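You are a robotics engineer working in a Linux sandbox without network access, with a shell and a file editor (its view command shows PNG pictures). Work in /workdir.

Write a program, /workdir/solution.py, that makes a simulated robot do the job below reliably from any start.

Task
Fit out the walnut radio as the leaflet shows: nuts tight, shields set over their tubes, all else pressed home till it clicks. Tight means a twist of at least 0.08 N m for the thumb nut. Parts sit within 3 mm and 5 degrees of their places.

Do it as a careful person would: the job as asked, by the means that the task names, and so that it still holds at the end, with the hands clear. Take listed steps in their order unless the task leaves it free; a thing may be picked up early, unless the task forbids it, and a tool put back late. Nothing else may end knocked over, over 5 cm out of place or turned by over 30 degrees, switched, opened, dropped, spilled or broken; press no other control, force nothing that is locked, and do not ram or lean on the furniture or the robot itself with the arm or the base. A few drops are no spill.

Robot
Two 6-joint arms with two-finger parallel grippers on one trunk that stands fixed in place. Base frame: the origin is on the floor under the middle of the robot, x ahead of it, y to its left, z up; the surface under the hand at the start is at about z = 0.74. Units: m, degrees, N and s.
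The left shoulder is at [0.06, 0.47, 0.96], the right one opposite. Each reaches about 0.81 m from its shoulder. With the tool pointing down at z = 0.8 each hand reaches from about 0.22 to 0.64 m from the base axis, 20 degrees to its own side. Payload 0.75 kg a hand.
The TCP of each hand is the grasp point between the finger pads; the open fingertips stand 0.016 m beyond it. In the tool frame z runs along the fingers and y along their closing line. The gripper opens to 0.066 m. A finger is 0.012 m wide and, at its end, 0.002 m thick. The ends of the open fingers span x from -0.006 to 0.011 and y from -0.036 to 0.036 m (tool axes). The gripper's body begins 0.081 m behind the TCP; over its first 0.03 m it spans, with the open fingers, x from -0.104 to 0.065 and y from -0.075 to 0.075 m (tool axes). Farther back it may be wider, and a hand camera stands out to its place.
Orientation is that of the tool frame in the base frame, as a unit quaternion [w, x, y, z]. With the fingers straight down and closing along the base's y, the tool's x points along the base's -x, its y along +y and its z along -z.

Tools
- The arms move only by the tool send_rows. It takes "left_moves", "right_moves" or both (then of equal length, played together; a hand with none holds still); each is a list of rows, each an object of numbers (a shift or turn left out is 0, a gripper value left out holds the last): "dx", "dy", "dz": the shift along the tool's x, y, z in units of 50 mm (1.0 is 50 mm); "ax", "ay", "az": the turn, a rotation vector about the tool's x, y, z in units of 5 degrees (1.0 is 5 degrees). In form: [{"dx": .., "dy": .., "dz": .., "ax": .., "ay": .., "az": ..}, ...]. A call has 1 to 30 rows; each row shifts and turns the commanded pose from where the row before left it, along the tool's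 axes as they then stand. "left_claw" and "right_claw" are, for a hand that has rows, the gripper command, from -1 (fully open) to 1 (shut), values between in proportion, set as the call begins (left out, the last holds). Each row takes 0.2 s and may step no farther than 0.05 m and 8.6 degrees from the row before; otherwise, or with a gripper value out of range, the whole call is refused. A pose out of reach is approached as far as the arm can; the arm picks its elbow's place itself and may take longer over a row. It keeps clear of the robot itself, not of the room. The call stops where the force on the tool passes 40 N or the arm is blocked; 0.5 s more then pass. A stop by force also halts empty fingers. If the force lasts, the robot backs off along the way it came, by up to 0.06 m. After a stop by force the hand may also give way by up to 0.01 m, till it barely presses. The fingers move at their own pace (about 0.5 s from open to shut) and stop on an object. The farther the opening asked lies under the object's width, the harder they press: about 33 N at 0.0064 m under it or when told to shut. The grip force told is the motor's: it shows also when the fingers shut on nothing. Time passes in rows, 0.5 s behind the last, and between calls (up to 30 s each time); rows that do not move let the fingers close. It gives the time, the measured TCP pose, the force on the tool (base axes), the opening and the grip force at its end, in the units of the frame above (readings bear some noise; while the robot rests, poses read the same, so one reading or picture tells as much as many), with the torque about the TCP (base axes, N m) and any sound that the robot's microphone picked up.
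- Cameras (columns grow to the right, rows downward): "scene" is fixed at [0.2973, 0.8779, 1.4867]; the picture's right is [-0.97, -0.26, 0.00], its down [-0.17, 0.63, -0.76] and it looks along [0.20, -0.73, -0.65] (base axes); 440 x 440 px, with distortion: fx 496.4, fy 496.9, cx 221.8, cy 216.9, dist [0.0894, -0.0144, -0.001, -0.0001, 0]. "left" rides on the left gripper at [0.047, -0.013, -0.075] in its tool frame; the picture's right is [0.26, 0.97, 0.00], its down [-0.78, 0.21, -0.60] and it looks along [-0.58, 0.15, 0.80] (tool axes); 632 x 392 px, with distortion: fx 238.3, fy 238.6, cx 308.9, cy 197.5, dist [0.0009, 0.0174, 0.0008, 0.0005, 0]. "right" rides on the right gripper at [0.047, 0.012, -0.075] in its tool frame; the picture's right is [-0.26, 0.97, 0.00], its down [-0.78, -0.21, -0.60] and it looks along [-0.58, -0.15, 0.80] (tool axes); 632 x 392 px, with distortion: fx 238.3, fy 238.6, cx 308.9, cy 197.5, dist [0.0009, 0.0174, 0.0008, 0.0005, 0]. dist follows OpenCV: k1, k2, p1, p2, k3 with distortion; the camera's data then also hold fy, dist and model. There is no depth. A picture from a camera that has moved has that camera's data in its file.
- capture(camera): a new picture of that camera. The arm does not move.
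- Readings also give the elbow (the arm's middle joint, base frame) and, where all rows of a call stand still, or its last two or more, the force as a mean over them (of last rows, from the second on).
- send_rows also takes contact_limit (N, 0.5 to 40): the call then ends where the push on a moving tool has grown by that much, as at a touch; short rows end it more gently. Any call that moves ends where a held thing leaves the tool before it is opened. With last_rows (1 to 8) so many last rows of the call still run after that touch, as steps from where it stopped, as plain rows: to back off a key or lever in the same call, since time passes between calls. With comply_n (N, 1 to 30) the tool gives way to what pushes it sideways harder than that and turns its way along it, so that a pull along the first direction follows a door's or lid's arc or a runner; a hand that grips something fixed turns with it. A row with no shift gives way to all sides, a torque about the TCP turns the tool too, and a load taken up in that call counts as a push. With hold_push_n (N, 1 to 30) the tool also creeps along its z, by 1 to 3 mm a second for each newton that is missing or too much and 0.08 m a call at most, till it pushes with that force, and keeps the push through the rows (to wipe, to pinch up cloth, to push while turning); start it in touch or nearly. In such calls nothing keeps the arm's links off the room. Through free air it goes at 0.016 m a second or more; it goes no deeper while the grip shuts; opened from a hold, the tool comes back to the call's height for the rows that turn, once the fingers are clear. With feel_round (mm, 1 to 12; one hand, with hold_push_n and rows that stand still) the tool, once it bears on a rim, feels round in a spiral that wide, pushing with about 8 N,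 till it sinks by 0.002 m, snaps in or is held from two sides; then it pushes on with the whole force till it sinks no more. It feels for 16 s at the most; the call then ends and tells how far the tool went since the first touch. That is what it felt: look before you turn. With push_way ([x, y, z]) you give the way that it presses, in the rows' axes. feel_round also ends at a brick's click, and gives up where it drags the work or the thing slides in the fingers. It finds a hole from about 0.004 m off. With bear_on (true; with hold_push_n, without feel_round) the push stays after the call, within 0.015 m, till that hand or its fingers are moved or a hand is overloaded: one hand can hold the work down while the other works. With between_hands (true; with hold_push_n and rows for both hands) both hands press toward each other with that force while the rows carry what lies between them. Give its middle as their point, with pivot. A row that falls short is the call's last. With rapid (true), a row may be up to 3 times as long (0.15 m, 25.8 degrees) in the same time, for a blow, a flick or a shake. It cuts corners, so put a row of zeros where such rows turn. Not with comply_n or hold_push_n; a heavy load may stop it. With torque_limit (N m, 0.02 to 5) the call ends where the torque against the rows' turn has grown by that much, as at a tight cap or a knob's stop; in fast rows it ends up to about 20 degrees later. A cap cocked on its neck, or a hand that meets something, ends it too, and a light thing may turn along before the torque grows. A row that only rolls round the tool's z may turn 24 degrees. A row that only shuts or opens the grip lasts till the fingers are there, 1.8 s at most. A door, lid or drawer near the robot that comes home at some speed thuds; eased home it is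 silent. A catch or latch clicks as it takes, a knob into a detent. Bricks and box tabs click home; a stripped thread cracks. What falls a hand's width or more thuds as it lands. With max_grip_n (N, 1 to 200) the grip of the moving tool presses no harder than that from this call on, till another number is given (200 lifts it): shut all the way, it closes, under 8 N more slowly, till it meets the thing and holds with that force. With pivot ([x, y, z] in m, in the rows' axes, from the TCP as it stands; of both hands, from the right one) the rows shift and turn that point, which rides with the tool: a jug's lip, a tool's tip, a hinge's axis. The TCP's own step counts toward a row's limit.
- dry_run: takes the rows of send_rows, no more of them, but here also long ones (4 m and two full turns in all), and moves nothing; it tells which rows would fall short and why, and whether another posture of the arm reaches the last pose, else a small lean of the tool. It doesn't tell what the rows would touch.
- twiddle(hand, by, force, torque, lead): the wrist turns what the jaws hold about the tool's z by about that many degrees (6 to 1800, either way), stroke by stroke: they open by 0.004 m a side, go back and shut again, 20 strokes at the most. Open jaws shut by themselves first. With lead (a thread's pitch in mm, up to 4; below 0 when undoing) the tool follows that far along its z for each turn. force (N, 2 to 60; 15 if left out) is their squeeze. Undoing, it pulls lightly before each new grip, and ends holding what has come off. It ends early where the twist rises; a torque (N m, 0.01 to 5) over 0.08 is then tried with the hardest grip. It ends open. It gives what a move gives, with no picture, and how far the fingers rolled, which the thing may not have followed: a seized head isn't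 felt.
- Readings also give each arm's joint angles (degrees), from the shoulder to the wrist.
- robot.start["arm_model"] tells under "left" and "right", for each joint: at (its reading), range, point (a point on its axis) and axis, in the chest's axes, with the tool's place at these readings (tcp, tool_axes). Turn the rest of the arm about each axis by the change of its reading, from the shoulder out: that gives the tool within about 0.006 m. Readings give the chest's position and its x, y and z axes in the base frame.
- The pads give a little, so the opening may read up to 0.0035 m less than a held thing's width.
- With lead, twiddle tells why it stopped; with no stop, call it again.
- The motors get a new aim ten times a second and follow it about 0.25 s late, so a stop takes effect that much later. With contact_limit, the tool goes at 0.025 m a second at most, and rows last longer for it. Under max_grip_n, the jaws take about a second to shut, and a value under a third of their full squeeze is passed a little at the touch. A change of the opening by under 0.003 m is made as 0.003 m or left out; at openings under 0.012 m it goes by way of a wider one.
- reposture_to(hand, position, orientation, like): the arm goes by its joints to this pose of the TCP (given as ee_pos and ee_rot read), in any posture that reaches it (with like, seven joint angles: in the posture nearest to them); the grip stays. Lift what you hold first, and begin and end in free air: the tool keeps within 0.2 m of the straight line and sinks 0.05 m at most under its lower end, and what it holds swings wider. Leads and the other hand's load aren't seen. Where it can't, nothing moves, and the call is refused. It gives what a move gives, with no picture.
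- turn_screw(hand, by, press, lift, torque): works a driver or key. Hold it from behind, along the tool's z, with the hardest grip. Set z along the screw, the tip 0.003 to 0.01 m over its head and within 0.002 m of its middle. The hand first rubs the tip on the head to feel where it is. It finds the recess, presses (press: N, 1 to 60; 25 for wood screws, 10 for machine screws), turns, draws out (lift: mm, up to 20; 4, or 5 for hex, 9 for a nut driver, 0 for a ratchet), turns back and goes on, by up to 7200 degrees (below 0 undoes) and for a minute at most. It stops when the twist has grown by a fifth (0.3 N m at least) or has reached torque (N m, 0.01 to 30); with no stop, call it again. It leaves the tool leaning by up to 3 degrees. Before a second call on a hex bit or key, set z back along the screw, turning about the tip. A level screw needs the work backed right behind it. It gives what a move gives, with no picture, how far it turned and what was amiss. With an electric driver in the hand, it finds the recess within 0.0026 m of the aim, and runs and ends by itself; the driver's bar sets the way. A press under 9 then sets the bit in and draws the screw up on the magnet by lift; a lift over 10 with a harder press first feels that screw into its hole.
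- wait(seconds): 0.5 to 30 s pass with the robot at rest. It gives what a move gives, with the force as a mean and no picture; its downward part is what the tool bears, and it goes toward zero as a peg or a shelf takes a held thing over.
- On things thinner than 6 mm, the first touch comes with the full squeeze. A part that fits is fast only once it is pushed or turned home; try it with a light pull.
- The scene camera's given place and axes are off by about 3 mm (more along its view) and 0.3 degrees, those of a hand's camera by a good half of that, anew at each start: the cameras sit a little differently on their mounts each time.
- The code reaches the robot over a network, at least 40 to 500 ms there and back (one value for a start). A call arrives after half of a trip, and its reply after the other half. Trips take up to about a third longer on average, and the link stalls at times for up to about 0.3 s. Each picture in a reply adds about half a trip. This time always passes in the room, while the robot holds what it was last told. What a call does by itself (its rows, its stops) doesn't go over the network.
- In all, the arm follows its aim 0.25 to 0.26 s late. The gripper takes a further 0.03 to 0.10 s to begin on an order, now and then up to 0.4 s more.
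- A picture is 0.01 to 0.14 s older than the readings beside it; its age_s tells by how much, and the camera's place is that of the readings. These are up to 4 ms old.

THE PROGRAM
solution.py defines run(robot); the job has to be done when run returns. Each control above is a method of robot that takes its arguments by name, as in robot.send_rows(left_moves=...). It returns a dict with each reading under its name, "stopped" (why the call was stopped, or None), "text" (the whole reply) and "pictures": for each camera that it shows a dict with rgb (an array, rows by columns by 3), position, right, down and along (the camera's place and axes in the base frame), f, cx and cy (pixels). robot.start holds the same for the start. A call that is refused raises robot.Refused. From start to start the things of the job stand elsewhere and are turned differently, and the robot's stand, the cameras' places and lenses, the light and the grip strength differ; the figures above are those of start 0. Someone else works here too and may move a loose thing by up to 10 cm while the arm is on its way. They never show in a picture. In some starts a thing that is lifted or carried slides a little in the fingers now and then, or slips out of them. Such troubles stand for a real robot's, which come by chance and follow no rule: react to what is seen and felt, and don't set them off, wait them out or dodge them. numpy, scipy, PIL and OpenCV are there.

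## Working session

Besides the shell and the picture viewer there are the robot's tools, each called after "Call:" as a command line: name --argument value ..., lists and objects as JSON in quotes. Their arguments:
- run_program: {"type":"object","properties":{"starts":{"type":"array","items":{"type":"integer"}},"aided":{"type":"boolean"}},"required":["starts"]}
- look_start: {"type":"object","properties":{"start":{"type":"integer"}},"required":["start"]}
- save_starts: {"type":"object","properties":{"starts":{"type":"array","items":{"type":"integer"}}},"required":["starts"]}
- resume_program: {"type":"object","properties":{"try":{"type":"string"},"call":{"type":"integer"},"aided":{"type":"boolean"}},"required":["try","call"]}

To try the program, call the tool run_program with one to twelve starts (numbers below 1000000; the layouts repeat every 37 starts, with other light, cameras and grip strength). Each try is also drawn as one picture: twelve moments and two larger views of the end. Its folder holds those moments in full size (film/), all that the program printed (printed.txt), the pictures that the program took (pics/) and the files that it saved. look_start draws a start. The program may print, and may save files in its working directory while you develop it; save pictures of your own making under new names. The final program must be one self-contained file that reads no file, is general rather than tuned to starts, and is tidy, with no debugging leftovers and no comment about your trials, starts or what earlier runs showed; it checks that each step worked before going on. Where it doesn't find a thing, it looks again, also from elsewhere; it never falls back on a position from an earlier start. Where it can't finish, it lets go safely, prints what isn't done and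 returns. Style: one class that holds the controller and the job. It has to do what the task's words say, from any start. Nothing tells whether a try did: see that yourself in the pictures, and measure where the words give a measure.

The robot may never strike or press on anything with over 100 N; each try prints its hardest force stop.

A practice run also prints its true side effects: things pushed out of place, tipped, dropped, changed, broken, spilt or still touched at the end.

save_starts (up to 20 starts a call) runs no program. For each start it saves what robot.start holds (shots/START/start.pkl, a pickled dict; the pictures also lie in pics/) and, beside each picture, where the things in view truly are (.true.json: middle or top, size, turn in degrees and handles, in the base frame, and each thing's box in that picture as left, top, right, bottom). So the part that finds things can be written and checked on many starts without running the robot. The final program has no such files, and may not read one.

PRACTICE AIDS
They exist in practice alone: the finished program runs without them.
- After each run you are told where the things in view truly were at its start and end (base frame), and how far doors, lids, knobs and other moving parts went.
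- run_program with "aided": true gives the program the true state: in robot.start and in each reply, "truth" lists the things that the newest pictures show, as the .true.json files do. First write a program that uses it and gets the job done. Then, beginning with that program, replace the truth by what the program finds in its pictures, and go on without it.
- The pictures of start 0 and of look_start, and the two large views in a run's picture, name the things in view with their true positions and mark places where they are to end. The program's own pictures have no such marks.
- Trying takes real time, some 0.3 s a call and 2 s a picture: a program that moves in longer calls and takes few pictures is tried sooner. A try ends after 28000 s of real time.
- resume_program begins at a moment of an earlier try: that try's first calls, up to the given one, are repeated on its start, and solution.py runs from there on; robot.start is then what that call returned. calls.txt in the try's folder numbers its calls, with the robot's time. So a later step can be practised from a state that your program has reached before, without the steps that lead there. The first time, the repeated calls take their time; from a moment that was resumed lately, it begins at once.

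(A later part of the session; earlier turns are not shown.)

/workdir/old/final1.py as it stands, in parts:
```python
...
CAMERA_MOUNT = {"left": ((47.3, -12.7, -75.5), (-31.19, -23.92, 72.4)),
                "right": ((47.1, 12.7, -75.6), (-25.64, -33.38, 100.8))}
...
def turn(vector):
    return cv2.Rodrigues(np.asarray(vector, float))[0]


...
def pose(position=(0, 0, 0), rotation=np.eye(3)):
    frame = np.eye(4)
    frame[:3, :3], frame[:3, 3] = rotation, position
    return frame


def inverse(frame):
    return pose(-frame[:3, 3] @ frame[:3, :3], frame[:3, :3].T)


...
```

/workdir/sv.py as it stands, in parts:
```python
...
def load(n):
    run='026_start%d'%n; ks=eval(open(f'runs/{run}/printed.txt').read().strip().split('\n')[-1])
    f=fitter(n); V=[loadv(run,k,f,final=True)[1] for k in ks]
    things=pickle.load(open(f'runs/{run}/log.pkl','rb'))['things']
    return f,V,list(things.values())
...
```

```bash
cd /workdir && cat src/c_xkinds.py src/e_find.py src/f_plan.py
```

```text
def make_kind(stations, tint, grip, width, entry, rest, home=0.5, above=0, stand=0):
    """A sort of part, with its tint as tints_of gives it. In mm: where it is gripped and how wide it
    is there; how high above the panel its foot meets its place, comes to rest and sits when home;
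    how high it must start from to pass over something; how high above the table it is laid out."""
    shape = make_shape(stations)
    return Record(shape=shape, bent=shape.middle[0] > 5 * MM, tall=shape.height > 0.05, tint=np.array(tint),
                  grip=grip * MM, width=width * MM, entry=entry * MM, rest=rest * MM, home=home * MM,
                  above=max(above, entry) * MM, stand=stand * MM)


NUT = [(9.5, 0, 1), (9.5, 14, 1), (2.6, 14, 1)]
TUBE = [(14.5, 0, 1), (14.5, 29.3, 1), (14, 29.3, 0), (15.3, 38, 0), (17.05, 48, 0), (18.5, 58, 0), (19, 65, 0),
        (18.8, 70.9, 1), (18, 75, 0), (16.6, 80, 0), (13.5, 84, 0), (8.1, 87.5, 0), (3.1, 90, 0)]
SHIELD = [(23.8, 0, 1), (23.8, 95.8, 1), (20.9, 100, 1), (6.8, 100, 1)]
COIL = [(15.7, 0, 1), (15.7, 17.9, 0), (16.7, 17.9, 1), (16.7, 54.5, 1), (15.7, 54.5, 0), (15.7, 57.3, 0),
        (17.5, 57.3, 1), (17.5, 60.9, 0), (16.5, 62, 0), (12.2, 62, 1)]
DIAL = [(27, 0, 1), (27, 2.1, 0), (15, 9.6, 0), (15, 21.6, 1), (13.5, 23.1, 0), (6, 24, 0)]
KNOB = [(13.1, 0, 1), (13.1, 21.9, 1), (11.5, 23, 0), (6, 24, 0)]
DRIVER = [(23.9, 0, 1), (23.9, 25, 0), (22.5, 26.7, 1), (14.1, 26.7, 0), (14.1, 45.8, 0), (13.8, 46.1, 1),
          (10.9, 46.1, 1)]
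HORN = ([(9, 0, 1), (9, 17.8, 0), (12.2, 17.8, 1), (12.2, 24, 1), (9, 24, 1)]
        + [(12.55 + 6.05 * t, 87.9 + 39.7 * np.sin(t * np.pi / 2), 0, 39.7 * (1 - np.cos(t * np.pi / 2)), 90 * t)
           for t in np.linspace(0, 1, 9)]
        + [(18.6 + 38.9 * (0.24 * t + 0.76 * t ** 3.5), 127.6, t == 1, 39.7 + 60 * t, 90)
           for t in np.linspace(0, 1, 8)[1:]])
KINDS = {
    "nut": make_kind(NUT, (-0.9, 0.22, -0.67), grip=8.5, width=18.8, entry=20, rest=13, home=8.4),
    "tube": make_kind(TUBE, (-0.8, 0.03, 0.08), grip=62, width=36, entry=15.3, rest=2, stand=6),
    "shield": make_kind(SHIELD, (-0.2, 0, 0.04), grip=78, width=47.6, entry=15.3, rest=0, above=90),
    "red coil": make_kind(COIL, (-0.75, 1, 0.07), grip=44, width=33.4, entry=10.8, rest=2),
    "green coil": make_kind(COIL, (-0.8, -0.78, -0.42), grip=44, width=33.4, entry=10.8, rest=2),
    "yellow coil": make_kind(COIL, (-0.4, 0.16, -1.05), grip=44, width=33.4, entry=10.8, rest=2),
    "dial": make_kind(DIAL, (-1.2, 0, 0.15), grip=18, width=29, entry=12, rest=2.5, home=1),
    "knob": make_kind(KNOB, (-0.75, 0.42, -0.26), grip=13, width=26, entry=12, rest=2.5, home=1),
    "driver": make_kind(DRIVER, (-0.25, 0, 0.09), grip=37, width=27.6, entry=9.1, rest=2),
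    "horn": make_kind(HORN, (-1.1, 0, 0.12), grip=36, width=19.6, entry=46, rest=30.5, home=28.3, stand=6),
}
# The leaflet's steps. Neighbours are fitted in the order that leaves the hand most room.
STEPS = ([("nut", at) for at in STUDS] + [("tube", at) for at in TUBE_SOCKETS[::-1]]
         + [("shield", at) for at in TUBE_SOCKETS[1::-1]]
         + [(colour + " coil", COIL_CUPS[colour]) for colour in ("yellow", "green", "red")]
         + [("dial", at) for at in DIAL_SHAFTS] + [("knob", at) for at in KNOB_SHAFTS]
         + [("driver", DRIVER_CUP), ("horn", DRIVER_CUP)])


def lying(kind, spot, yaw):
    """The frame of a part on its side, with its middle over a point and its top toward yaw."""
    axes = about_z(yaw) @ about_y(88 * DEG)
    return pose(spot + kind.width / 2 * UP - axes @ kind.shape.middle, axes)


def fallen(frame):
    return frame[2, 2] < 0.7


def pointing(frame):
    """The yaw toward which a fallen part's top points."""
    return np.arctan2(frame[1, 2], frame[0, 2])


def stirred(kind, frame):
    """Frames near that of a fallen part: turned a little about its grip, or with its foot propped up."""
    grip, twists = pose(kind.grip * UP), grid(0, 0, 0, (10 * DEG, 5 * DEG), (20 * DEG, 10 * DEG), 0)
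    return [frame @ nudged(grip, twist) @ inverse(grip) for twist in twists]


def retreat(kind, tool):
    """The shift that takes the open fingers off a part: over its top, or back from under a bend."""
    return -0.05 * tool[:3, 2] if kind.bent else (kind.shape.height - kind.grip + 0.025) * UP


def cheapest(plans):
    return min(plans, key=lambda plan: plan.cost)


@lru_cache(None)
def hand_points(opening):
    """Points all over the hand in the tool frame; the first 12 lie on the fingertips."""
    tip = np.linspace(FINGER[0][:2], FINGER[0][[2, 1]] + (0, 0, -0.012), 3).reshape(-1, 3)
    linkage = np.array([(x, y, z) for x in (-28, 28) for y in (10, 42) for z in (-81, -105)]) * MM
    wedge = np.vstack([FINGER[0], FINGER[0][5] * (-1, 1, 1)])
    pieces = [np.linspace(piece[:, None], piece[None], 6).reshape(-1, 3) for piece in (wedge, FINGER[1], linkage)]
    finger = np.unique(np.round(np.vstack(pieces) / (4 * MM)), axis=0) * 4 * MM
    finger = finger[finger[:, 2] < 0]
    points = [(piece + (0, opening / 2, 0)) * (1, side, 1) for piece in (tip, finger) for side in (1, -1)]
    for low, high in HAND_BOXES:
        ticks = [np.linspace(a, b, (b - a) // 16 + 2) for a, b in zip(low, high)]
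        box = np.stack(np.meshgrid(*ticks), -1).reshape(-1, 3)
        points.append(box[((box == low) | (box == high)).any(1)] * MM)
    return np.vstack(points)

    # ------------------------------------------------------------ getting to know the bench

    def beside_radio(self, offset, *angles):
        return self.facing(self.radio()[:3, 3] * (1, 1 if self.hand == "left" else -1, 1) + offset, *angles)

    def find_radio(self, forget):
        for offset in RADIO_SPOTS:
            self.travel(self.raised(self.beside_radio(offset, 0, 25), PANEL))
            if self.acquire(self.look(), forget).good:
                return
        raise RuntimeError("the radio isn't to be seen")

    def find_leaflet(self):
        """Searches the scene camera's picture for the leaflet's outline, so that the hands can keep off it."""
        view = picture(self.robot.capture(camera="scene")["pictures"]["scene"])
        field, to_camera = masked_field(view, view.fingers), inverse(view.read)
        sides = zip(LEAFLET, np.roll(LEAFLET, 1, 0))
        edges = np.vstack([edge_set(np.linspace(a, b, 30), unit(b - a), UP) for a, b in sides])
        shifts, best = grid((0.15, 0.004), (0.25, 0.004), 0), 0.4
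        for yaw in grid((30 * DEG, 2 * DEG))[:, 0]:
            frame = pose(self.radio()[:3, 3] + (0.2, 0, TABLE - PANEL), about_z(yaw))
            fitting, seen = match_edges(view, field, to_camera @ frame, edges, shifts @ to_camera[:3, :3].T)
            scores = fitting / (seen + 15)
            if scores.max() > best:
                best, self.leaflet = scores.max(), shifted(frame, shifts[scores.argmax()])

    def calibrate(self):
        """Learns the working arm's errors from several looks at the panel and one at the fingers."""
        self.find_radio(forget=self.hand == HANDS[0])
        for spot in PANEL_SPOTS:
            tool = self.beside_radio(*spot)
            if self.reaches(self.hand, tool):
                self.travel(tool)
                self.learn_panel(self.look(), (10, 8, 5, 3, 2))
        self.travel(self.facing((0.40, 0.55, 0.97), 0))
        self.learn_fingers(self.look())

    def table_view(self, view):
        """Adds what a search needs to a view: its tints against the table's, its edges beside the radio,
        and the pixels where the fingers or the leaflet's drawings would mislead a fit."""
        to_camera, cover, view.busy = inverse(self.camera(view)), self.cover(view), view.fingers.copy()
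        if self.leaflet is not None:
            paint_hull(view, view.busy, carry(to_camera @ self.leaflet, LEAFLET), 2)
        corners = [(x * CABINET[0], y * CABINET[1], z) for x in (-1, 1) for y in (-1, 1) for z in (0, TABLE - PANEL)]
        paint_hull(view, cover, carry(to_camera @ self.radio(), corners), 2)
        table = carry(to_camera, TABLE_TILES)
        table = table[in_sight(view, table, cover) & (np.linalg.norm(table, axis=1) < 0.55)]
        view.tints = tints_of(view.image, np.median(sample(view.image, pixels(view, table)), 0))
        view.beside, view.to_camera = masked_field(view, cover), to_camera
        return view

    def search(self, views, kind, rests):
        """Where on the table a part of this kind may rest in one of these frames: scores and frames, best first."""
        spread = np.r_[0.45, 0.1 + 0.2 * np.abs(kind.tint[1:])]
        for view in views:
            likeness = np.exp(-0.5 * (((view.tints - kind.tint) / spread) ** 2).sum(2))
            view.likeness = np.dstack([likeness * view.beside[..., 2], view.beside[..., 2]]).astype(np.float32)
        shifts, found = TILE_SHIFTS, []
        for tile in TABLE_TILES:
            near = [view for view in views if np.linalg.norm(carry(view.to_camera, tile)) < 0.55]
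            for frame in (shifted(rest, tile) for rest in rests):
                if near and tint_scores(near, kind.shape, frame, shifts[::8]).max() > 0.2:
                    tints = tint_scores(near, kind.shape, frame, shifts)
                    scores = np.sqrt(tints) * edge_scores(near, kind.shape, frame, shifts)
                    found.append((scores.max(), shifted(frame, shifts[scores.argmax()])))
        return sorted(found, key=lambda match: -match[0])

    def search_standing(self, views, kind):
        """The matches for a part that stands upright. The horn's are turned to where they fit best."""
        rests = [pose(kind.stand * UP, about_z(yaw)) for yaw in np.arange(0, 360, 30 if kind.bent else 360) * DEG]
        found = self.search(views, kind, rests)
        for k, (score, frame) in enumerate(found[:5] if kind.bent else ()):
            frames = [frame @ pose(rotation=about_z(yaw)) for yaw in grid((20 * DEG, 4 * DEG))[:, 0]]
            found[k] = score, max(frames, key=lambda each: edge_scores(views, kind.shape, each, TILE_SHIFTS).max())
        return found

    def search_fallen(self, views, kind):
        """The matches for a part on its side. The likeliest places are fitted both ways round in their nearest
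        views, and scored by how many more of the part's edge points are found there than missed."""
        rests = [lying(kind, np.zeros(3), yaw) for yaw in np.arange(0, 360, 20) * DEG]
        places, found, shifts = [], [], grid((0.012, 0.002), (0.012, 0.002), 0)
        for _, frame in self.search(views, kind, rests):
            spot = np.r_[carry(frame, kind.shape.middle)[:2], TABLE]
            apart = all(np.linalg.norm(spot - place) > 0.03 for place in places)
            if len(places) < 8 and apart and self.vacant(kind, frame):
                places.append(spot)
                inside = carry(frame, kind.shape.inside)
                near = [view for view in views if in_sight(view, carry(view.to_camera, inside), view.busy).all()]
                near.sort(key=lambda view: np.linalg.norm(carry(view.to_camera, spot)))
                for way in (frame, lying(kind, spot, pointing(frame) + np.pi)):
                    fits = [self.sight(view, Record(kind=kind), stirred(kind, way), shifts, FALLEN_SPREAD)
                            for view in near[:4]]
                    found.append((sum(2 * fit.count - fit.expected for fit in fits), way))
        return found

    def vacant(self, kind, frame):
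        return self.room(carry(frame, kind.shape.inside), floor=False).min() > 0

    def missing(self):
        """The names of the parts whose places aren't known, each as often as it is lacking."""
        names = [name for name, _ in STEPS]
        for part in self.parts:
            names.remove(part.name)
        return names

    def adopt(self, matches, least):
        """Takes the best matches that score more than least for the parts that are missing."""
        for score, frame, name in sorted(matches, key=lambda match: -match[0]):
            if score > least and name in self.missing() and self.vacant(KINDS[name], frame):
                self.parts.append(Record(name=name, kind=KINDS[name], frame=frame, seat=None))

    def identify(self, views, toppled):
        """Finds the missing parts in these views; with toppled, tall ones may lie on their sides."""
        views = [self.table_view(view) for view in views]
        standing = [(*match, name) for name in sorted(set(self.missing()))
                    for match in self.search_standing(views, KINDS[name])]
        self.adopt(standing, 0.28)
        for name in sorted(set(self.missing())):
            if toppled and KINDS[name].tall and not KINDS[name].bent:
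                views = [self.table_view(view) for view in views]
                self.adopt([(*match, name) for match in self.search_fallen(views, KINDS[name])], 200)
        self.adopt(standing, 0.19)

    def survey(self, rounds=1, toppled=False):
        """Finds the parts that are still loose in so many rounds of looks, and in more as long as some don't show."""
        fitted, views = [part for part in self.parts if part.seat is not None], []
        for count, shift in enumerate(SURVEY_SHIFTS if len(fitted) < len(STEPS) else (), 1):
            for hand in sorted(HANDS, key=lambda hand: hand != self.hand):
                self.use(hand)
                for position, *angles in TABLE_SPOTS:
                    tool = self.facing(np.add(position, shift), *angles)
                    if self.reaches(hand, tool):
                        self.travel(tool, **self.jaws(FULL_OPENING))
                        views.append(self.look())
            if count >= min(rounds, len(SURVEY_SHIFTS)):
                self.parts = list(fitted)
                self.identify(views, toppled)
                if not self.missing():
                    break
        self.boards += [part.frame[:3, 3] for part in self.parts
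                        if part.kind.stand and part.seat is None and not fallen(part.frame)]

    # ------------------------------------------------------------ planning

    def room(self, points, floor=True):
        """How far each point lies from all that stands on the table and, with floor, from it and the robot's stand."""
        local = carry(inverse(self.radio()), points)
        gaps = gap_beyond(np.c_[np.abs(local[:, :2]) - CABINET, local[:, 2]])
        if self.leaflet is not None:
            local, corner = carry(inverse(self.leaflet), points), LEAFLET[3]
            before = local @ unit(np.cross(corner, (0, 1, 0)))
            gaps = np.minimum(gaps, gap_beyond(np.c_[before, np.abs(local) - corner]))
        if floor:
            off_stand = np.maximum(points[:, 0] - STAND_FRONT, points[:, 2] - STAND_TOP)
            gaps = np.min([gaps, points[:, 2] - TABLE, off_stand], 0)
        for part in self.parts:
            if part is not self.load:
                local, shape = carry(inverse(part.frame), points), part.kind.shape
                near = np.linalg.norm(local - shape.middle, axis=1) < shape.span + 0.05
                if near.any():
                    gaps[near] = np.minimum(gaps[near], gap_to(shape, local[near]))
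        return gaps

    def strain(self, hand, tool, opening, shifts=()):
        """How awkward a pose is, with the ways along these shifts from it; infinite out of reach."""
        poses = [tool] + [shifted(tool, share * shift) for shift in shifts for share in (0.5, 1)]
        if not all(self.reaches(hand, each) for each in poses):
            return np.inf
        gaps = np.min([self.room(carry(each, hand_points(round(opening, 3)))) for each in poses], 0)
        gaps[:12] += 12 * MM
        if gaps.min() < -2 * MM:
            return np.inf
        every = np.array([self.readings_for(hand, each) for each in poses])
        elbow, roll, wrist = every[0, 2:5] / DEG
        straightest, spare = every[:, 2].min() / DEG, np.minimum(every - JOINT_LOW, JOINT_HIGH - every).min() / DEG
        lacks = ((14 - gaps.min() / MM) / 4, (60 - elbow) / 14, (38 - straightest) / 6,
                 (35 - wrist) / 14, abs(roll) / 70, (6 - spare) / 2)
        return sum(max(0, lack) ** 2 for lack in lacks)

    def holding(self, hand, point, tilt, swing):
        """The tool's pose with its pads at a point, leaning by tilt and swung off the arm's plane."""
        axes = attitude(self.bearing(hand, point) + swing, tilt)
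        return pose(point - axes @ PAD, axes)

    def best_hold(self, hand, kind, foot, tilt, rise=0.0):
        """The least awkward way to hold a part that stands on this point, this much above its usual grip."""
        holds, lift = [], (kind.above - kind.home + 0.032) * UP
        for swing in np.arange(-90, 91, 5 if kind.bent else 15) * DEG:
            tool = self.holding(hand, foot + (kind.grip + rise) * UP, tilt, swing)
            strain = self.strain(hand, tool, kind.width + 0.014, (retreat(kind, tool), lift))
            holds.append(Record(cost=strain + (swing / (50 * DEG)) ** 2 + (tilt / (35 * DEG)) ** 2 + abs(rise) / MM,
                                hand=hand, tilt=tilt, swing=swing, rise=rise, axes=tool[:3, :3], foot=foot))
        return cheapest(holds)

    def plan_carry(self, parts, goal, rises=(0.0,)):
        """Picks the part and the hold that bring one of these parts to a point best."""
        kind, plans = parts[0].kind, [Record(cost=np.inf)]
        for hand, tilt, rise in product(HANDS, TILTS[:None if kind.bent else -2], rises):
            put = self.best_hold(hand, kind, goal, tilt, rise)
            for part in parts if put.cost < cheapest(plans).cost else ():
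                hold = self.best_hold(hand, kind, part.frame[:3, 3], tilt, rise)
                plans.append(Record(cost=put.cost + hold.cost, part=part, hold=hold, goal=goal))
        return cheapest(plans)

    def free_spots(self, radius):
        """Points on the table with room for a part of this radius, those that both hands reach best first."""
        spots = grid((0.05, 0.025), (0.36, 0.04), 0) + (0.375, 0.01, TABLE)
        spots = spots[self.room(spots + 0.1 * UP, floor=False) > 0.03]
        spots = spots[self.room(spots + 0.01 * UP, floor=False) > radius + 0.012]
        spots = [spot for spot in spots if all(np.linalg.norm(spot - board) > 0.075 for board in self.boards)]
        return sorted(spots, key=lambda spot: max(np.linalg.norm(spot - self.shoulder[hand]) for hand in HANDS))

    def plan_relay(self, parts, goal):
        """The best first leg of a way to a point by a stop on the table; its cost is that of both legs."""
        kind, plans = parts[0].kind, [Record(cost=np.inf)]
        for spot in self.free_spots(kind.shape.radius)[:4]:
            plan = self.plan_carry(parts, spot, (0.0, min(kind.shape.height - kind.grip - 4 * MM, 7 * MM)))
            plan.cost += self.plan_carry([Record(kind=kind, frame=pose(spot))], goal).cost
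            plans.append(plan)
        return cheapest(plans)

    def best_stand(self, hand, kind, held, spots):
        """The best way to stand a part on one of these points, as it sits in the fingers.
        Leaning back is a last resort, as the camera then looks along the part and can't see it tip."""
        x, _, z = held[:3, 2]
        tilt, rise = np.arctan2(-x, -z), carry(inverse(held), PAD)[2] - kind.grip
        hold = cheapest(self.best_hold(hand, kind, spot, tilt, rise) for spot in spots)
        hold.cost += 50 * (tilt < -20 * DEG)
        return hold

    def side_hold(self, hand, kind, frame, side, tilt, rise=0.0):
        """A hold across a fallen part, with the hand heading toward its top (side 0) or its foot (side 180)."""
        point = carry(frame, (kind.grip + rise) * UP)
        swing = pointing(frame) + side * DEG - self.bearing(hand, point)
        tool = self.holding(hand, point, tilt * DEG, swing)
        return Record(cost=self.strain(hand, tool, kind.width + 0.014, [retreat(kind, tool)]), hand=hand,
                      tilt=tilt * DEG, swing=swing, rise=rise, held=inverse(tool) @ frame)

    def layings(self, kind):
        """For each way that a part may point: the frames on the table from which it is righted best, with costs."""
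        spots, best = self.free_spots(kind.shape.height / 2)[::2], []
        for yaw in np.arange(0, 360, 30) * DEG:
            frames = [lying(kind, spot, yaw) for spot in spots]
            costs = [min(self.side_hold(hand, kind, frame, 0, -35).cost for hand in HANDS) for frame in frames]
            best += [(costs[k] + 20, frames[k]) for k in np.argsort(costs)[:2]]
        return best

    def best_lay(self, hand, kind, held, layings):
        """The best of these ways to lay a part down, as it sits in the fingers."""
        holds = [Record(cost=np.inf)]
        for cost, frame in layings:
            tool = frame @ inverse(held)
            strain = self.strain(hand, tool, kind.width + 0.014, [retreat(kind, tool)])
            holds.append(Record(cost=cost + strain, tool=tool))
        return cheapest(holds)

    def plan_righting(self, part):
        """The hold in which a fallen part can be stood up or, failing that, be laid down handier."""
        kind, best = part.kind, Record(cost=np.inf)
        spots, layings = self.free_spots(kind.shape.radius)[:6], self.layings(kind)
        rises = [rise for rise in (0, -0.6 * kind.grip)
                 if gap_to(kind.shape, np.array([kind.width / 2, 0, kind.grip + rise])) < 1.5 * MM]
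        for hand, side, tilt, rise in product(HANDS, (0, 180), range(-45, 56, 5), rises):
            hold = self.side_hold(hand, kind, part.frame, side, tilt, rise)
            if hold.cost < best.cost:
                hold.cost += min(self.best_stand(hand, kind, hold.held, spots).cost,
                                 self.best_lay(hand, kind, hold.held, layings).cost)
                best = cheapest((best, hold))
        return best

    def plan_screwing(self, point):
        """The hand, the tilt and the swing to either side that turn a nut best."""
        plans = []
        for hand, tilt in product(HANDS, np.arange(10, 56, 5) * DEG):
            strain = 0
            for swing in np.arange(0, 71, 5) * DEG:
                ends = [self.holding(hand, point, tilt, side * swing) for side in (1, -1)]
                strain = max(strain, *(self.strain(hand, end, 0.03) for end in ends))
                plans.append((strain + (tilt / (25 * DEG)) ** 2 + 10 / (swing + 1e-3), hand, tilt, swing))
        return min(plans)[1:]

    def plan_stroke(self, horn, angle):
        """The tilt and the swings of the stroke that turns the horn farthest by this angle."""
        kind = horn.kind
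        point, strokes = carry(horn.frame, kind.grip * UP), [(0, 0, 0, 0)]
        swings = np.sign(angle) * np.arange(-85, 86, 5) * DEG
        for tilt in np.arange(30, 71, 5) * DEG:
            tools = [self.holding(self.hand, point, tilt, swing) for swing in swings]
            entering = [self.strain(self.hand, tool, kind.width + 0.016, [retreat(kind, tool)]) for tool in tools]
            for first in np.flatnonzero(np.array(entering) < 9):
                steps = min(int(np.ceil(abs(angle) / (5 * DEG))), len(swings) - 1 - first)
                free = [self.reaches(self.hand, tool, 40 * DEG) for tool in tools[first + 1:][:steps]] + [False]
                turned = min(abs(angle), free.index(False) * 5 * DEG)
                worth = turned / DEG + 20 * (turned == abs(angle)) - 2 * entering[first] - tilt / (8 * DEG)
                strokes.append((worth, tilt, swings[first], swings[first] + np.sign(angle) * turned))
        return max(strokes)[1:]

    def swept_points(self):
        """Points on the hand and on what it holds, in the tool frame."""
        points = hand_points(round(self.opening(), 3))[::3]
        return np.vstack([points, carry(self.load.held, self.load.kind.shape.rims[::5, :3])]) if self.load else points

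    def raised(self, tool, floor):
        """The pose lifted till nothing hangs below floor, and drawn in as far as the arm needs for that."""
        lift = max(0, floor - carry(tool, self.swept_points())[:, 2].min()) * UP
        inward = -about_z(self.bearing(self.hand, tool[:3, 3]))[:, 0]
        options = [shifted(tool, lift + back * inward) for back in np.arange(0, 0.2, 0.005)]
        return next((option for option in options if self.reaches(self.hand, option, 30 * DEG)), tool)

    def crossing(self, start, end):
        """The joint readings from one pose to another, and how far (degrees) the load is tipped on the way.
        The horn, which is top-heavy, stays as upright as a bent wrist allows; else each joint turns evenly."""
        first, last = self.readings_for(self.hand, start), self.readings_for(self.hand, end)
        count = int(np.abs((last - first) / (np.array([3.5, 3.5, 4, 7, 7, 7]) * DEG)).max()) + 2
        if not (self.load and self.load.kind.bent):
            return list(np.linspace(first, last, count)), 0
        way, tipped = [], 0
        for twist in np.linspace(0, twist_between(start, end), count):
            tool = nudged(start, twist)
            leaning = [self.readings_for(self.hand, nudged(tool, (0, 0, 0, 0, lean * DEG, 0))) for lean in range(40)]
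            lean = np.argmax([joints[4] > 17 * DEG and abs(joints[3]) < JOINT_HIGH[3] for joints in leaning])
            way.append(leaning[lean])
            tipped = max(tipped, lean)
        return way, tipped

    def travel(self, goal, **options):
        """Moves to a pose over whatever stands between, no higher than needed."""
        if not self.reaches(self.hand, goal):
            raise RuntimeError("it is out of reach")
        here, points, ways = self.tool(), self.swept_points(), []
        for floor in np.arange(0.86, 1.07, 0.025):
            up, over = self.raised(here, floor), self.raised(goal, floor)
            across, tipped = self.crossing(up, over)
            gap = min(self.room(carry(self.tool_at(self.hand, joints), points)).min() for joints in across)
            ways.append((min(gap, 0.03) - tipped * MM, self.line(here, up) + across[1:] + self.line(over, goal, 0.02)))
            if ways[-1][0] > 0.024:
                break
        self.drive(max(ways, key=lambda way: way[0])[1], **options)

    def facing(self, position, tilt, swing=0, roll=0):
        """A pose of the working hand; angles in degrees, with y, swing and roll as for the left hand."""
        side = 1 if self.hand == "left" else -1
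        position = np.multiply(position, (1, side, 1))
        axes = attitude(self.bearing(self.hand, position) + side * swing * DEG, tilt * DEG)
        return pose(position, axes @ about_z(side * roll * DEG))

    def park(self):
        self.travel(self.facing((0.33, 0.45, 1.05), 10))

    def use(self, hand):
        if hand != self.hand:
            self.park()
            self.hand = hand
```

```bash
cd /workdir && cat runs/045_start21/printed.txt; sed -n 555,600p runs/045_start21/calls.txt; cat exp/probe.py; cat runs/046_start21/printed.txt | head -40; cat runs/047_start21/printed.txt | head -40
```

```text
dial: something is in the way
dial: stopped in row 11 (right hand): the held thing left the tool; the commanded pose is now the measured one
dial: it isn't to be seen, or lies where it can't be righted
dial: it isn't to be seen, or lies where it can't be righted
dial: it isn't to be seen, or lies where it can't be righted
dial: it isn't to be seen, or lies where it can't be righted
dial: it isn't to be seen, or lies where it can't be righted
Stopped, as the dial can't be fitted. Not fitted: dial, knob, knob, driver, horn
555 1351.3 s send_rows
556 1351.3 s capture
557 1359.8 s send_rows
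558 1360.6 s reposture_to
559 1366.2 s send_rows
560 1366.2 s capture
561 1368.2 s send_rows
562 1368.2 s capture
563 1370.3 s send_rows
564 1371.8 s send_rows
565 1373.2 s send_rows
566 1375.7 s send_rows
567 1375.8 s capture
568 1382.6 s send_rows
569 1383.6 s send_rows
570 1383.6 s capture
571 1386.0 s send_rows
572 1386.0 s capture
573 1388.2 s send_rows
574 1388.3 s capture
575 1391.9 s send_rows
576 1394.3 s send_rows
577 1396.6 s send_rows
578 1399.0 s send_rows
579 1401.2 s send_rows
580 1402.0 s reposture_to
581 1413.6 s send_rows
582 1414.3 s reposture_to
583 1415.1 s reposture_to
584 1418.3 s send_rows
585 1418.3 s capture
586 1424.5 s send_rows
587 1424.5 s capture
588 1427.6 s send_rows
589 1427.6 s capture
590 1430.8 s send_rows
591 1430.9 s capture
592 1434.1 s send_rows
593 1434.2 s capture
594 1437.0 s send_rows
595 1437.1 s capture
596 1440.7 s send_rows
597 1440.8 s capture
598 1444.8 s send_rows
599 1448.4 s send_rows
600 1448.4 s capture
import numpy as np, cv2
def run(robot):
    s = robot.start
    print({k: v for k, v in s.items() if k.startswith('right') or k in ('heard', 'stopped', 't')})
    for cam in ('right', 'scene', 'left'):
        r = robot.capture(camera=cam); cv2.imwrite(cam + '.png', r['pictures'][cam]['rgb'][..., ::-1])
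        t = r.get('truth') or []
        if isinstance(t, dict): t = t.get('things', sum([v if isinstance(v, list) else v.get('things', []) for v in t.values()], []))
        if cam == 'right': print([(x['name'], x['centre'], x.get('tilt')) for x in t if 'dial' in x['name'] or 'walnut' in x['name'] or 'yellow' in x['name']])
{'stopped': None, 't': 1391.9, 'right_ee_pos': [0.4909, 0.0707, 0.828], 'right_ee_rot': [0.345, -0.391, 0.831, 0.193], 'right_ft_force': [-6.6, -8.9, 10.6], 'right_wrist_torque': [-0.2, 0.04, -0.01], 'right_gripper_width': 0.0286, 'right_finger_force': 30.3, 'right_joint angles': [50.6, 53.0, 0.0, 62.2, 8.7, 18.6, -6.9], 'right_elbow': [0.2351, -0.2571, 1.0928], "right joints allow a turn about the tool's z of": [180.0, -170.0]}
[('walnut radio', [0.556, 0.035, 0.78], 0), ('yellow coil', [0.555, 0.003, 0.831], 0), ('tuning dial', [0.493, 0.152, 0.813], 0), ('tuning dial', [0.492, 0.077, 0.814], 2)]
{'stopped': None, 't': 1401.2, 'right_ee_pos': [0.4911, 0.0705, 0.8268], 'right_ee_rot': [0.344, -0.393, 0.83, 0.194], 'right_ft_force': [-12.0, -16.0, 17.4], 'right_wrist_torque': [-0.04, -0.28, 0.06], 'right_gripper_width': 0.0286, 'right_finger_force': 30.3, 'right_joint angles': [50.5, 53.1, 0.0, 62.2, 9.5, 18.5, -7.9], 'right_elbow': [0.2351, -0.2571, 1.0928], "right joints allow a turn about the tool's z of": [180.0, -170.0]}
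[('walnut radio', [0.556, 0.035, 0.78], 0), ('yellow coil', [0.555, 0.003, 0.831], 0), ('tuning dial', [0.493, 0.152, 0.813], 0), ('tuning dial', [0.491, 0.077, 0.813], 2)]
```

```bash
cd /workdir && cat src/c_vis.py src/c_wshape.py; ls runs/045_start21/pics | sed -n 1,5p; ls runs/045_start21/pics | grep -E '^6[0-4]'
```

```text
# ---------------------------------------------------------------- pictures and edges

def picture(shot):
    """A camera's picture with its edge field, its lens and the camera's pose as it was read."""
    image = cv2.GaussianBlur(shot["rgb"].astype(np.float32), (0, 0), 0.6)
    axes = Rotation.from_matrix(np.array([shot["right"], shot["down"], shot["along"]]).T).as_matrix()
    return Record(image=image, field=edge_field(image), read=pose(shot["position"], axes),
                  focal=np.array([shot["f"], shot.get("fy", shot["f"])]), centre=np.array([shot["cx"], shot["cy"]]),
                  dist=np.array(shot.get("dist", [0] * 5)), fingers=np.zeros(image.shape[:2], np.uint8))


def pixels(view, points):
    """Where points given in the camera's frame lie in its picture."""
    depth = np.maximum(points[..., 2], 4 * MM)
    x, y = np.clip(points[..., 0] / depth, -9, 9), np.clip(points[..., 1] / depth, -9, 9)
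    k1, k2, p1, p2 = view.dist[:4]
    r2 = np.minimum(x * x + y * y, 2.6)
    gain = 1 + k1 * r2 + k2 * r2 * r2 + 2 * p1 * y + 2 * p2 * x
    return np.stack([x * gain + p2 * r2, y * gain + p1 * r2], -1) * view.focal + view.centre


def sample(image, spots, how=cv2.INTER_CUBIC):
    flat = spots.reshape(-1, 2).astype(np.float32)
    rows = np.resize(flat, (len(flat) // 1000 + 1, 1000, 2))
    values = cv2.remap(image, rows, None, how, borderMode=cv2.BORDER_REPLICATE)
    return values.reshape(-1, *image.shape[2:])[:len(flat)].reshape(spots.shape[:-1] + image.shape[2:])


def in_sight(view, points, cover):
    """Which points (camera frame) lie inside the picture and outside the covered pixels."""
    spots = pixels(view, points)
    inside = (points[..., 2] > 0.02) & (spots > 3).all(-1) & (spots < np.array(cover.shape[::-1]) - 4).all(-1)
    return inside & (sample(cover, spots, cv2.INTER_NEAREST) == 0)


def paint_hull(view, cover, points, margin):
    """Covers the outline of a convex body given in the camera's frame."""
    if points[:, 2].max() > 0.01:
        hull = cv2.convexHull(np.round(pixels(view, points)).astype(np.int32))
        cv2.fillConvexPoly(cover, hull, 1)
        cv2.polylines(cover, [hull], True, 1, 2 * margin)


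def edge_set(points, tangents, outward, weights=GREY, mode=CONTRAST):
    """One row for each edge point: place, direction, outward side, colour weights, mode."""
    count = len(points)
    return np.hstack([np.broadcast_to(column, (count, 3)) for column in (points, tangents, outward, weights)]
                     + [np.full((count, 1), mode)])


def ring(centre, radius, count, weights=GREY, mode=CONTRAST):
    """The edge points of a level circle given in mm."""
    angles = np.arange(count) * 2 * np.pi / count
    outward = np.c_[np.cos(angles), np.sin(angles), np.zeros(count)]
    return edge_set((np.array(centre) + radius * outward) * MM, np.cross(UP, outward), outward, weights, mode)


def find_edges(view, frame, edges, reach):
    """Looks across each edge for its place in the picture; frame takes the model to the camera."""
    here = carry(frame, edges[:, :3])
    spots = pixels(view, here)
    along = unit(pixels(view, here + 1e-4 * edges[:, 3:6] @ frame[:3, :3].T) - spots)
    across = along[:, ::-1] * [-1, 1]
    side = ((pixels(view, here + 1e-4 * edges[:, 6:9] @ frame[:3, :3].T) - spots) * across).sum(1)
    across *= np.where(side < 0, -1, 1)[:, None]
    offsets = np.arange(-reach - 2.5, reach + 2.6, 0.5)
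    line = spots[:, None] + offsets[:, None] * across[:, None]
    colour = sum(sample(view.image, line + k * along[:, None]) for k in (-1, 0, 1)) / 3
    level = (colour * edges[:, None, 9:12]).sum(2)
    strength = np.choose(edges[:, 12:].astype(int), [
        level[:, 3:-5] - level[:, 5:-3],
        level[:, 4:-4] - (level[:, :-8] + level[:, 8:]) / 2,
        np.sqrt(((colour[:, 3:-5] - colour[:, 5:-3]) ** 2).mean(2))])
    offsets = offsets[5:-5]
    before, middle, after = strength[:, :-2], strength[:, 1:-1], strength[:, 2:]
    peaks = np.where((middle >= before) & (middle > after) & (middle > 3), middle, 0)
    best = np.arange(len(edges)), (np.sqrt(peaks) * np.exp(-0.5 * (offsets / reach) ** 2)).argmax(1)
    bend = np.minimum(before[best] - 2 * middle[best] + after[best], -1e-6)
    offset = offsets[best[1]] + 0.25 * np.clip((before[best] - after[best]) / bend, -2, 2)
    return spots + offset[:, None] * across, across, np.minimum(peaks[best] / 15, 1)


def fit_edges(view, prior, spread, outline, cover, reaches, start=None):
    """Fits a model's pose in the camera's frame to the picture's edges, under a Gaussian prior.

    outline gives the edges that can be seen from an eye in the model's frame. The result's
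    share is the part of those edges that was found where the fitted pose puts them; its merit
    also weighs how clear and how near they are.
    """
    frame = prior if start is None else start
    stiffness = np.linalg.inv(spread)
    for reach in reaches:
        edges = outline(inverse(frame)[:3, 3])
        edges = edges[in_sight(view, carry(frame, edges[:, :3]), cover)]
        if len(edges) < 15:
            return Record(frame=prior, spread=spread, share=0.0, merit=0.0, count=0, expected=len(edges))
        found, across, trust = find_edges(view, frame, edges, reach)
        for _ in range(3):
            here = carry(frame, edges[:, :3])
            miss = ((pixels(view, here) - found) * across).sum(1)
            slope = across * view.focal / here[:, 2:]
            slope = np.c_[slope, -(slope * here[:, :2]).sum(1) / here[:, 2]] @ frame[:3, :3]
            jacobian = np.c_[slope, np.cross(edges[:, :3], slope)]
            weight = trust / (1 + (4 * miss / reach) ** 2) / max(0.7, reach / 4) ** 2
            information = jacobian.T @ (jacobian * weight[:, None]) + stiffness
            pull = jacobian.T @ (weight * miss) + stiffness @ twist_between(prior, frame)
            frame = nudged(frame, -np.linalg.solve(information, pull))
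    hits = (np.abs(miss) < 0.8) & (trust > 0)
    return Record(frame=frame, spread=np.linalg.inv(information), share=hits.mean(), count=hits.sum(),
                  expected=len(hits), merit=np.mean(np.sqrt(trust) * np.exp(-2 * miss ** 2)))


def edge_field(image):
    """For each pixel, the direction of the edge there as a vector of twice its angle, 0 to 1 long."""
    level = np.log(image + 15)
    gx, gy = (cv2.Sobel(level, cv2.CV_32F, dx, 1 - dx, scale=1 / 8) for dx in (1, 0))
    xx, xy, yy = ((a * b).sum(2) for a, b in ((gx, gx), (gx, gy), (gy, gy)))
    return cv2.GaussianBlur(np.dstack([xx - yy, 2 * xy]) / (xx + yy + 0.04 ** 2)[..., None], (0, 0), 0.8)


def masked_field(view, cover):
    """A picture's edge field and, third, whether a pixel is in sight."""
    seen = np.pad(1 - cover[2:-2, 2:-2], 2).astype(np.float32)[..., None]
    return np.dstack([view.field * seen, seen])


def match_edges(view, field, frame, edges, shifts):
    """For each shift (camera axes) of a model: how well its edges lie along the picture's, summed,
    and how many of them are in sight."""
    here = carry(frame, edges[:, :3])
    x, y = unit(pixels(view, here + 1e-4 * edges[:, 3:6] @ frame[:3, :3].T) - pixels(view, here)).T
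    found = sample(field, pixels(view, (here + shifts[:, None]).astype(np.float32)), cv2.INTER_LINEAR)
    return found[..., 0] @ (y * y - x * x) - found[..., 1] @ (2 * x * y), found[..., 2].sum(1)


def tints_of(image, reference):
    """Each pixel's brightness, redness and blueness against a reference colour, as logarithms."""
    red, green, blue = np.moveaxis(np.log((image + 5) / (reference + 5)), 2, 0)
    return np.dstack([(red + green + blue) / 3, red - green, blue - green])


def finger_model(opening):
    edges = []
    for side in ((1, 1, 1), (1, -1, 1)):
        for start, end, outward, count in FINGER_EDGES:
            points = np.linspace(start, end, count) * MM + (0, opening / 2, 0)
            along = unit(points[-1] - points[0])
            edges.append(edge_set(points * side, along * side, np.multiply(outward, side), -GREY, STEP))
    return np.vstack(edges)


def panel_model():
    """The edges on the radio's panel, and its cups as (x, y, inner radius, outer radius, height)."""
    edges = [ring((*at, 0), 29.7, 60, GREY, RIDGE) for at in DIAL_SHAFTS]
    edges += [ring((*at, 0), 16.66, 40, GREY, RIDGE) for at in KNOB_SHAFTS]
    edges += [ring((*at, 7.1), 7.05, 24, GREY, STEP) for at in STUDS]
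    edges += [ring((*at, 0), 28.25, 60, GREY, STEP) for at in TUBE_SOCKETS[:2]]
    for at in TUBE_SOCKETS[2:]:
        edges += [ring((*at, 15.3), 19.3, 40, GREY, STEP), ring((*at, 15.3), 14.7, 40, -GREY, STEP)]
    for name, at in COIL_CUPS.items():
        edges += [ring((*at, 0), 27.3, 60, TINTS[name], STEP), ring((*at, 0), 20.6, 40, -TINTS[name], STEP),
                  ring((*at, 0), 16.8, 40, TINTS[name], STEP), ring((*at, 10.8), 16.7, 40, TINTS[name], STEP)]
    edges += [ring((*DRIVER_CUP, 9.1), 27.9, 60, 2 * GREY, STEP), ring((*DRIVER_CUP, 9.1), 24.4, 60, -2 * GREY, STEP)]
    for x, weights in ((PANEL_FRONT, WOOD), (PANEL_BACK, -GREY)):
        edges.append(edge_set(np.linspace((x, -150, 0), (x, 150, 0), 50) * MM, (0, 1, 0), (x, 0, 0), weights, STEP))
    for y in (-PANEL_SIDE, PANEL_SIDE):
        edges.append(edge_set(np.linspace((-100, y, 0), (100, y, 0), 40) * MM, (1, 0, 0), (0, y, 0), WOOD, STEP))
    edges = np.vstack(edges)
    edges[:, 6:9] = unit(edges[:, 6:9])
    cups = [(*at, 15.4, 20.3, 15.1) for at in TUBE_SOCKETS] + [(*at, 17.1, 20.3, 10.6) for at in COIL_CUPS.values()]
    return edges, np.array(cups + [(*DRIVER_CUP, 24.4, 27.9, 8.8)]) * MM


def behind_cups(points, eye, cups):
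    """Which points the cups' walls hide from the eye."""
    way = (eye - points)[:, None]
    start = points[:, None, :2] - cups[:, :2]
    first = np.clip((MM - points[:, None, 2]) / way[..., 2], 0, 1)
    last = np.clip((cups[:, 4] - points[:, None, 2]) / way[..., 2], 0, 1)
    nearest = np.clip(-(start * way[..., :2]).sum(2) / (way[..., :2] ** 2).sum(2), first, last)
    radii = [np.linalg.norm(start + t[..., None] * way[..., :2], axis=2) for t in (nearest, first, last)]
    return ((last > first + 1e-6) & (radii[0] < cups[:, 3]) & (np.maximum(radii[1], radii[2]) > cups[:, 2])).any(1)


def panel_pattern(yaw, pitch):
    """The panel's colours as seen from straight above, one pixel to each pitch (mm); rows run along x."""
    x, y = np.mgrid[-150:151:pitch, -200:201:pitch]
    x, y = x * np.cos(yaw) + y * np.sin(yaw), y * np.cos(yaw) - x * np.sin(yaw)
    pattern = np.full(x.shape + (3,), 25, np.float32)
    pattern[(np.abs(x) > PANEL_BACK) | (np.abs(y) > PANEL_SIDE)] = 80, 60, 45
    marks = [(at, 28.7, 30.7, 110) for at in DIAL_SHAFTS] + [(at, 15.7, 17.7, 110) for at in KNOB_SHAFTS]
    marks += [(at, 0, 28, 130) for at in TUBE_SOCKETS[:2]] + [(at, 0, 7, 130) for at in STUDS]
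    for name, colour in (("red", (150, 20, 20)), ("green", (25, 90, 35)), ("yellow", (170, 120, 15))):
        marks += [(COIL_CUPS[name], 0, 16, colour), (COIL_CUPS[name], 21, 27, colour)]
    for (cx, cy), inner, outer, colour in marks:
        radius = np.hypot(x - cx, y - cy)
        pattern[(radius >= inner) & (radius < outer)] = colour
    return pattern


def blotches(image, seen):
    """The colours of a top view less their surroundings', with tint counting more than brightness."""
    level = np.log(np.maximum(image, 0) + 20)
    level = (level - 0.75 * level.mean(2, keepdims=True)) * seen[..., None]
    near, far = (cv2.GaussianBlur(level, (0, 0), size) / (cv2.GaussianBlur(seen, (0, 0), size)[..., None] + 1e-3)
                 for size in (1.5, 8))
    return ((near - far) * seen[..., None]).astype(np.float32)


# ---------------------------------------------------------------- the parts' shapes

def make_shape(stations):
    """A body swept by circles. Each station (mm) is radius, height, 1 if its rim shows as an
    edge and, for a bent body, its offset along x and its axis's lean toward x in degrees."""
    table = np.array([tuple(station) + (0,) * (5 - len(station)) for station in stations], float)
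    radius, lean = table[:, 0] * MM, table[:, 4] * DEG
    centre = np.c_[table[:, 3], np.zeros(len(table)), table[:, 1]] * MM
    axis = np.c_[np.sin(lean), np.zeros(len(table)), np.cos(lean)]
    run, flare = np.linalg.norm(np.diff(centre, axis=0), axis=1), np.diff(radius)
    normal = unit(np.c_[run, -flare])
    walls, rims = [], []
    for k in np.flatnonzero(run > 0):
        count = int(np.hypot(run[k], flare[k]) / (2 * MM)) + 1
        for t in (np.arange(count) + 0.5) / count:
            walls.append(np.r_[centre[k] + t * (centre[k + 1] - centre[k]), unit(centre[k + 1] - centre[k]),
                               radius[k] + t * flare[k], normal[k]])
    for k, faces in enumerate(zip(np.r_[[(0, -1)], normal], np.r_[normal, [(0, 1)]])):
        circle = ring((0, 0, 0), table[k, 0], int(2.5 * table[k, 0]) + 14)
        points, tangent, outward = (circle[:, c:c + 3] @ about_y(lean[k]).T for c in (0, 3, 6))
        sides = [radial * outward + axial * axis[k] for radial, axial in faces]
        rims.append(np.c_[edge_set(centre[k] + points, tangent, outward), sides[0], sides[1],
                          np.full(len(points), table[k, 2])])
    solid = run > 0
    cones = Record(start=centre[:-1][solid], axis=unit(np.diff(centre, axis=0))[solid], length=run[solid],
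                   radius=radius[:-1][solid], flare=(flare / np.maximum(run, 1e-9))[solid])
    rims = np.vstack(rims)
    middle = (rims[:, :3].min(0) + rims[:, :3].max(0)) / 2
    walls = np.array(walls)
    inside = np.vstack([walls[:, :3] + 0.55 * walls[:, 6:7] * about_z(angle)[0] for angle in np.arange(4) * np.pi / 2])
    return Record(walls=walls, inside=inside[::len(inside) // 17], rims=rims, cones=cones, middle=middle,
                  height=rims[:, 2].max(), radius=radius.max(), span=np.linalg.norm(rims[:, :3] - middle, axis=1).max())


def gap_beyond(faces):
    """About how far points lie outside a block, given how far they lie beyond each of its faces."""
    return np.linalg.norm(np.maximum(faces, 0), axis=1) + np.minimum(faces.max(1), 0)


def gap_to(shape, points):
    """About how far points lie outside a body; below zero inside it."""
    cones = shape.cones
    height = points @ cones.axis.T - (cones.start * cones.axis).sum(1)
    squared = (points ** 2).sum(-1, keepdims=True) - 2 * points @ cones.start.T + (cones.start ** 2).sum(1)
    out, within = np.sqrt(np.maximum(squared - height ** 2, 0)) - cones.radius, np.clip(height, 0, cones.length)
    nearest = np.clip((height + cones.flare * out) / (1 + cones.flare ** 2), 0, cones.length)
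    wall = np.hypot(out - cones.flare * nearest, height - nearest)
    in_line = np.where(within == height, -wall, np.abs(height - within))
    return np.where(out > cones.flare * within, wall, in_line).min(-1)


def outline_of(shape, eye):
    """The edges of a body that an eye sees: its contour and its marked rims."""
    centre, axis, (radius, radial, axial) = shape.walls[:, :3], shape.walls[:, 3:6], shape.walls[:, 6:].T
    height = ((eye - centre) * axis).sum(1)
    toward = eye - centre - height[:, None] * axis
    cosine = (radius - axial / radial * height) / np.linalg.norm(toward, axis=1)
    edges = []
    for side in (1, -1):
        sine = side * np.sqrt(np.maximum(1 - cosine ** 2, 0))
        out = cosine[:, None] * unit(toward) + sine[:, None] * np.cross(axis, unit(toward))
        edges.append(edge_set(centre + radius[:, None] * out, radial[:, None] * axis - axial[:, None] * out,
                              radial[:, None] * out + axial[:, None] * axis)[np.abs(cosine) < 1])
    rims = shape.rims
    below, above = (((eye - rims[:, :3]) * rims[:, c:c + 3]).sum(1) > 0 for c in (13, 16))
    edges = np.vstack(edges + [rims[(below != above) | (below & (rims[:, 19] > 0)), :13]])
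    steps = np.geomspace(1.5 * MM, 2.5 * shape.radius, 10)[:, None]
    rays = edges[:, None, :3] + steps * unit(eye - edges[:, :3])[:, None]
    return edges[gap_to(shape, rays).min(1) > -0.3 * MM]


def tint_scores(views, shape, frame, shifts):
    """For each shift of a body: how much of it has the colour that is looked for, in all these views."""
    points = (carry(frame, shape.inside) + shifts[:, None]).astype(np.float32)
    like, seen = sum(sample(view.likeness, pixels(view, carry(view.to_camera, points)), cv2.INTER_LINEAR)
                     for view in views).mean(1).T
    return like / (seen + 0.3)


def edge_scores(views, shape, frame, shifts):
    """For a square of shifts of a body: how well its edges show in all these views, each one step off at most."""
    total, weight, side = 0, 0.5, round(len(shifts) ** 0.5)
    for view in views:
        edges = outline_of(shape, inverse(view.to_camera @ frame)[:3, 3])
        edges = edges[::max(1, len(edges) // 60)]
        fitting, seen = match_edges(view, view.beside, view.to_camera @ frame, edges, shifts @ view.to_camera[:3, :3].T)
        total += cv2.dilate(fitting.reshape(side, side), np.ones((3, 3))).ravel() / len(edges)
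        weight += seen / len(edges)
    return total / weight
000_left.json
000_left.png
000_right.json
000_right.png
000_scene.json
604_left.json
604_left.png
611_left.json
611_left.png
616_right.json
616_right.png
618_right.json
618_right.png
623_right.json
623_right.png
626_right.json
626_right.png
628_right.json
628_right.png
630_right.json
630_right.png
641_right.json
641_right.png
643_right.json
643_right.png
645_right.json
645_right.png
647_right.json
647_right.png
```

```bash
cd /workdir && cat > t40.py <<'E'
import json, numpy as np, sys, cv2
import importlib.util
spec=importlib.util.spec_from_file_location('s','old/final1.py'); S=importlib.util.module_from_spec(spec); spec.loader.exec_module(S)
from scipy.spatial.transform import Rotation
run='runs/045_start21/pics/'
at,by=S.CAMERA_MOUNT['right']
mount=S.pose(np.array(at)*S.MM,S.turn(np.array(by)*S.DEG))
ims=[]
for k in (616,618,623,626,628,630):
    j=json.load(open(run+'%03d_right.json'%k))
    if k==616: print(j.keys())
    axes=Rotation.from_matrix(np.array([j['right'],j['down'],j['along']]).T).as_matrix()
    T=S.pose(j['position'],axes)@S.inverse(mount)
    print(k,T[:3,3].round(4),T[:3,2].round(3))
    ims.append(cv2.imread(run+'%03d_right.png'%k))
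im=np.vstack([np.hstack(ims[2:4]),np.hstack(ims[4:6])])
cv2.imwrite('v/a.png',im)
E
python3 t40.py
```

```text
dict_keys(['position', 'right', 'down', 'along', 'f', 'cx', 'cy', 'fy', 'dist', 'model', 'age_s'])
616 [ 0.3783 -0.2592  0.7938] [ 0.56  -0.114 -0.82 ]
618 [ 0.379  -0.2615  0.7822] [ 0.562 -0.121 -0.818]
623 [ 0.3783 -0.2612  0.8039] [ 0.564 -0.12  -0.817]
626 [0.4885 0.0745 0.8736] [ 0.357  0.479 -0.802]
628 [0.4904 0.0721 0.8555] [ 0.356  0.477 -0.803]
630 [0.4893 0.0724 0.8451] [ 0.355  0.477 -0.804]
```

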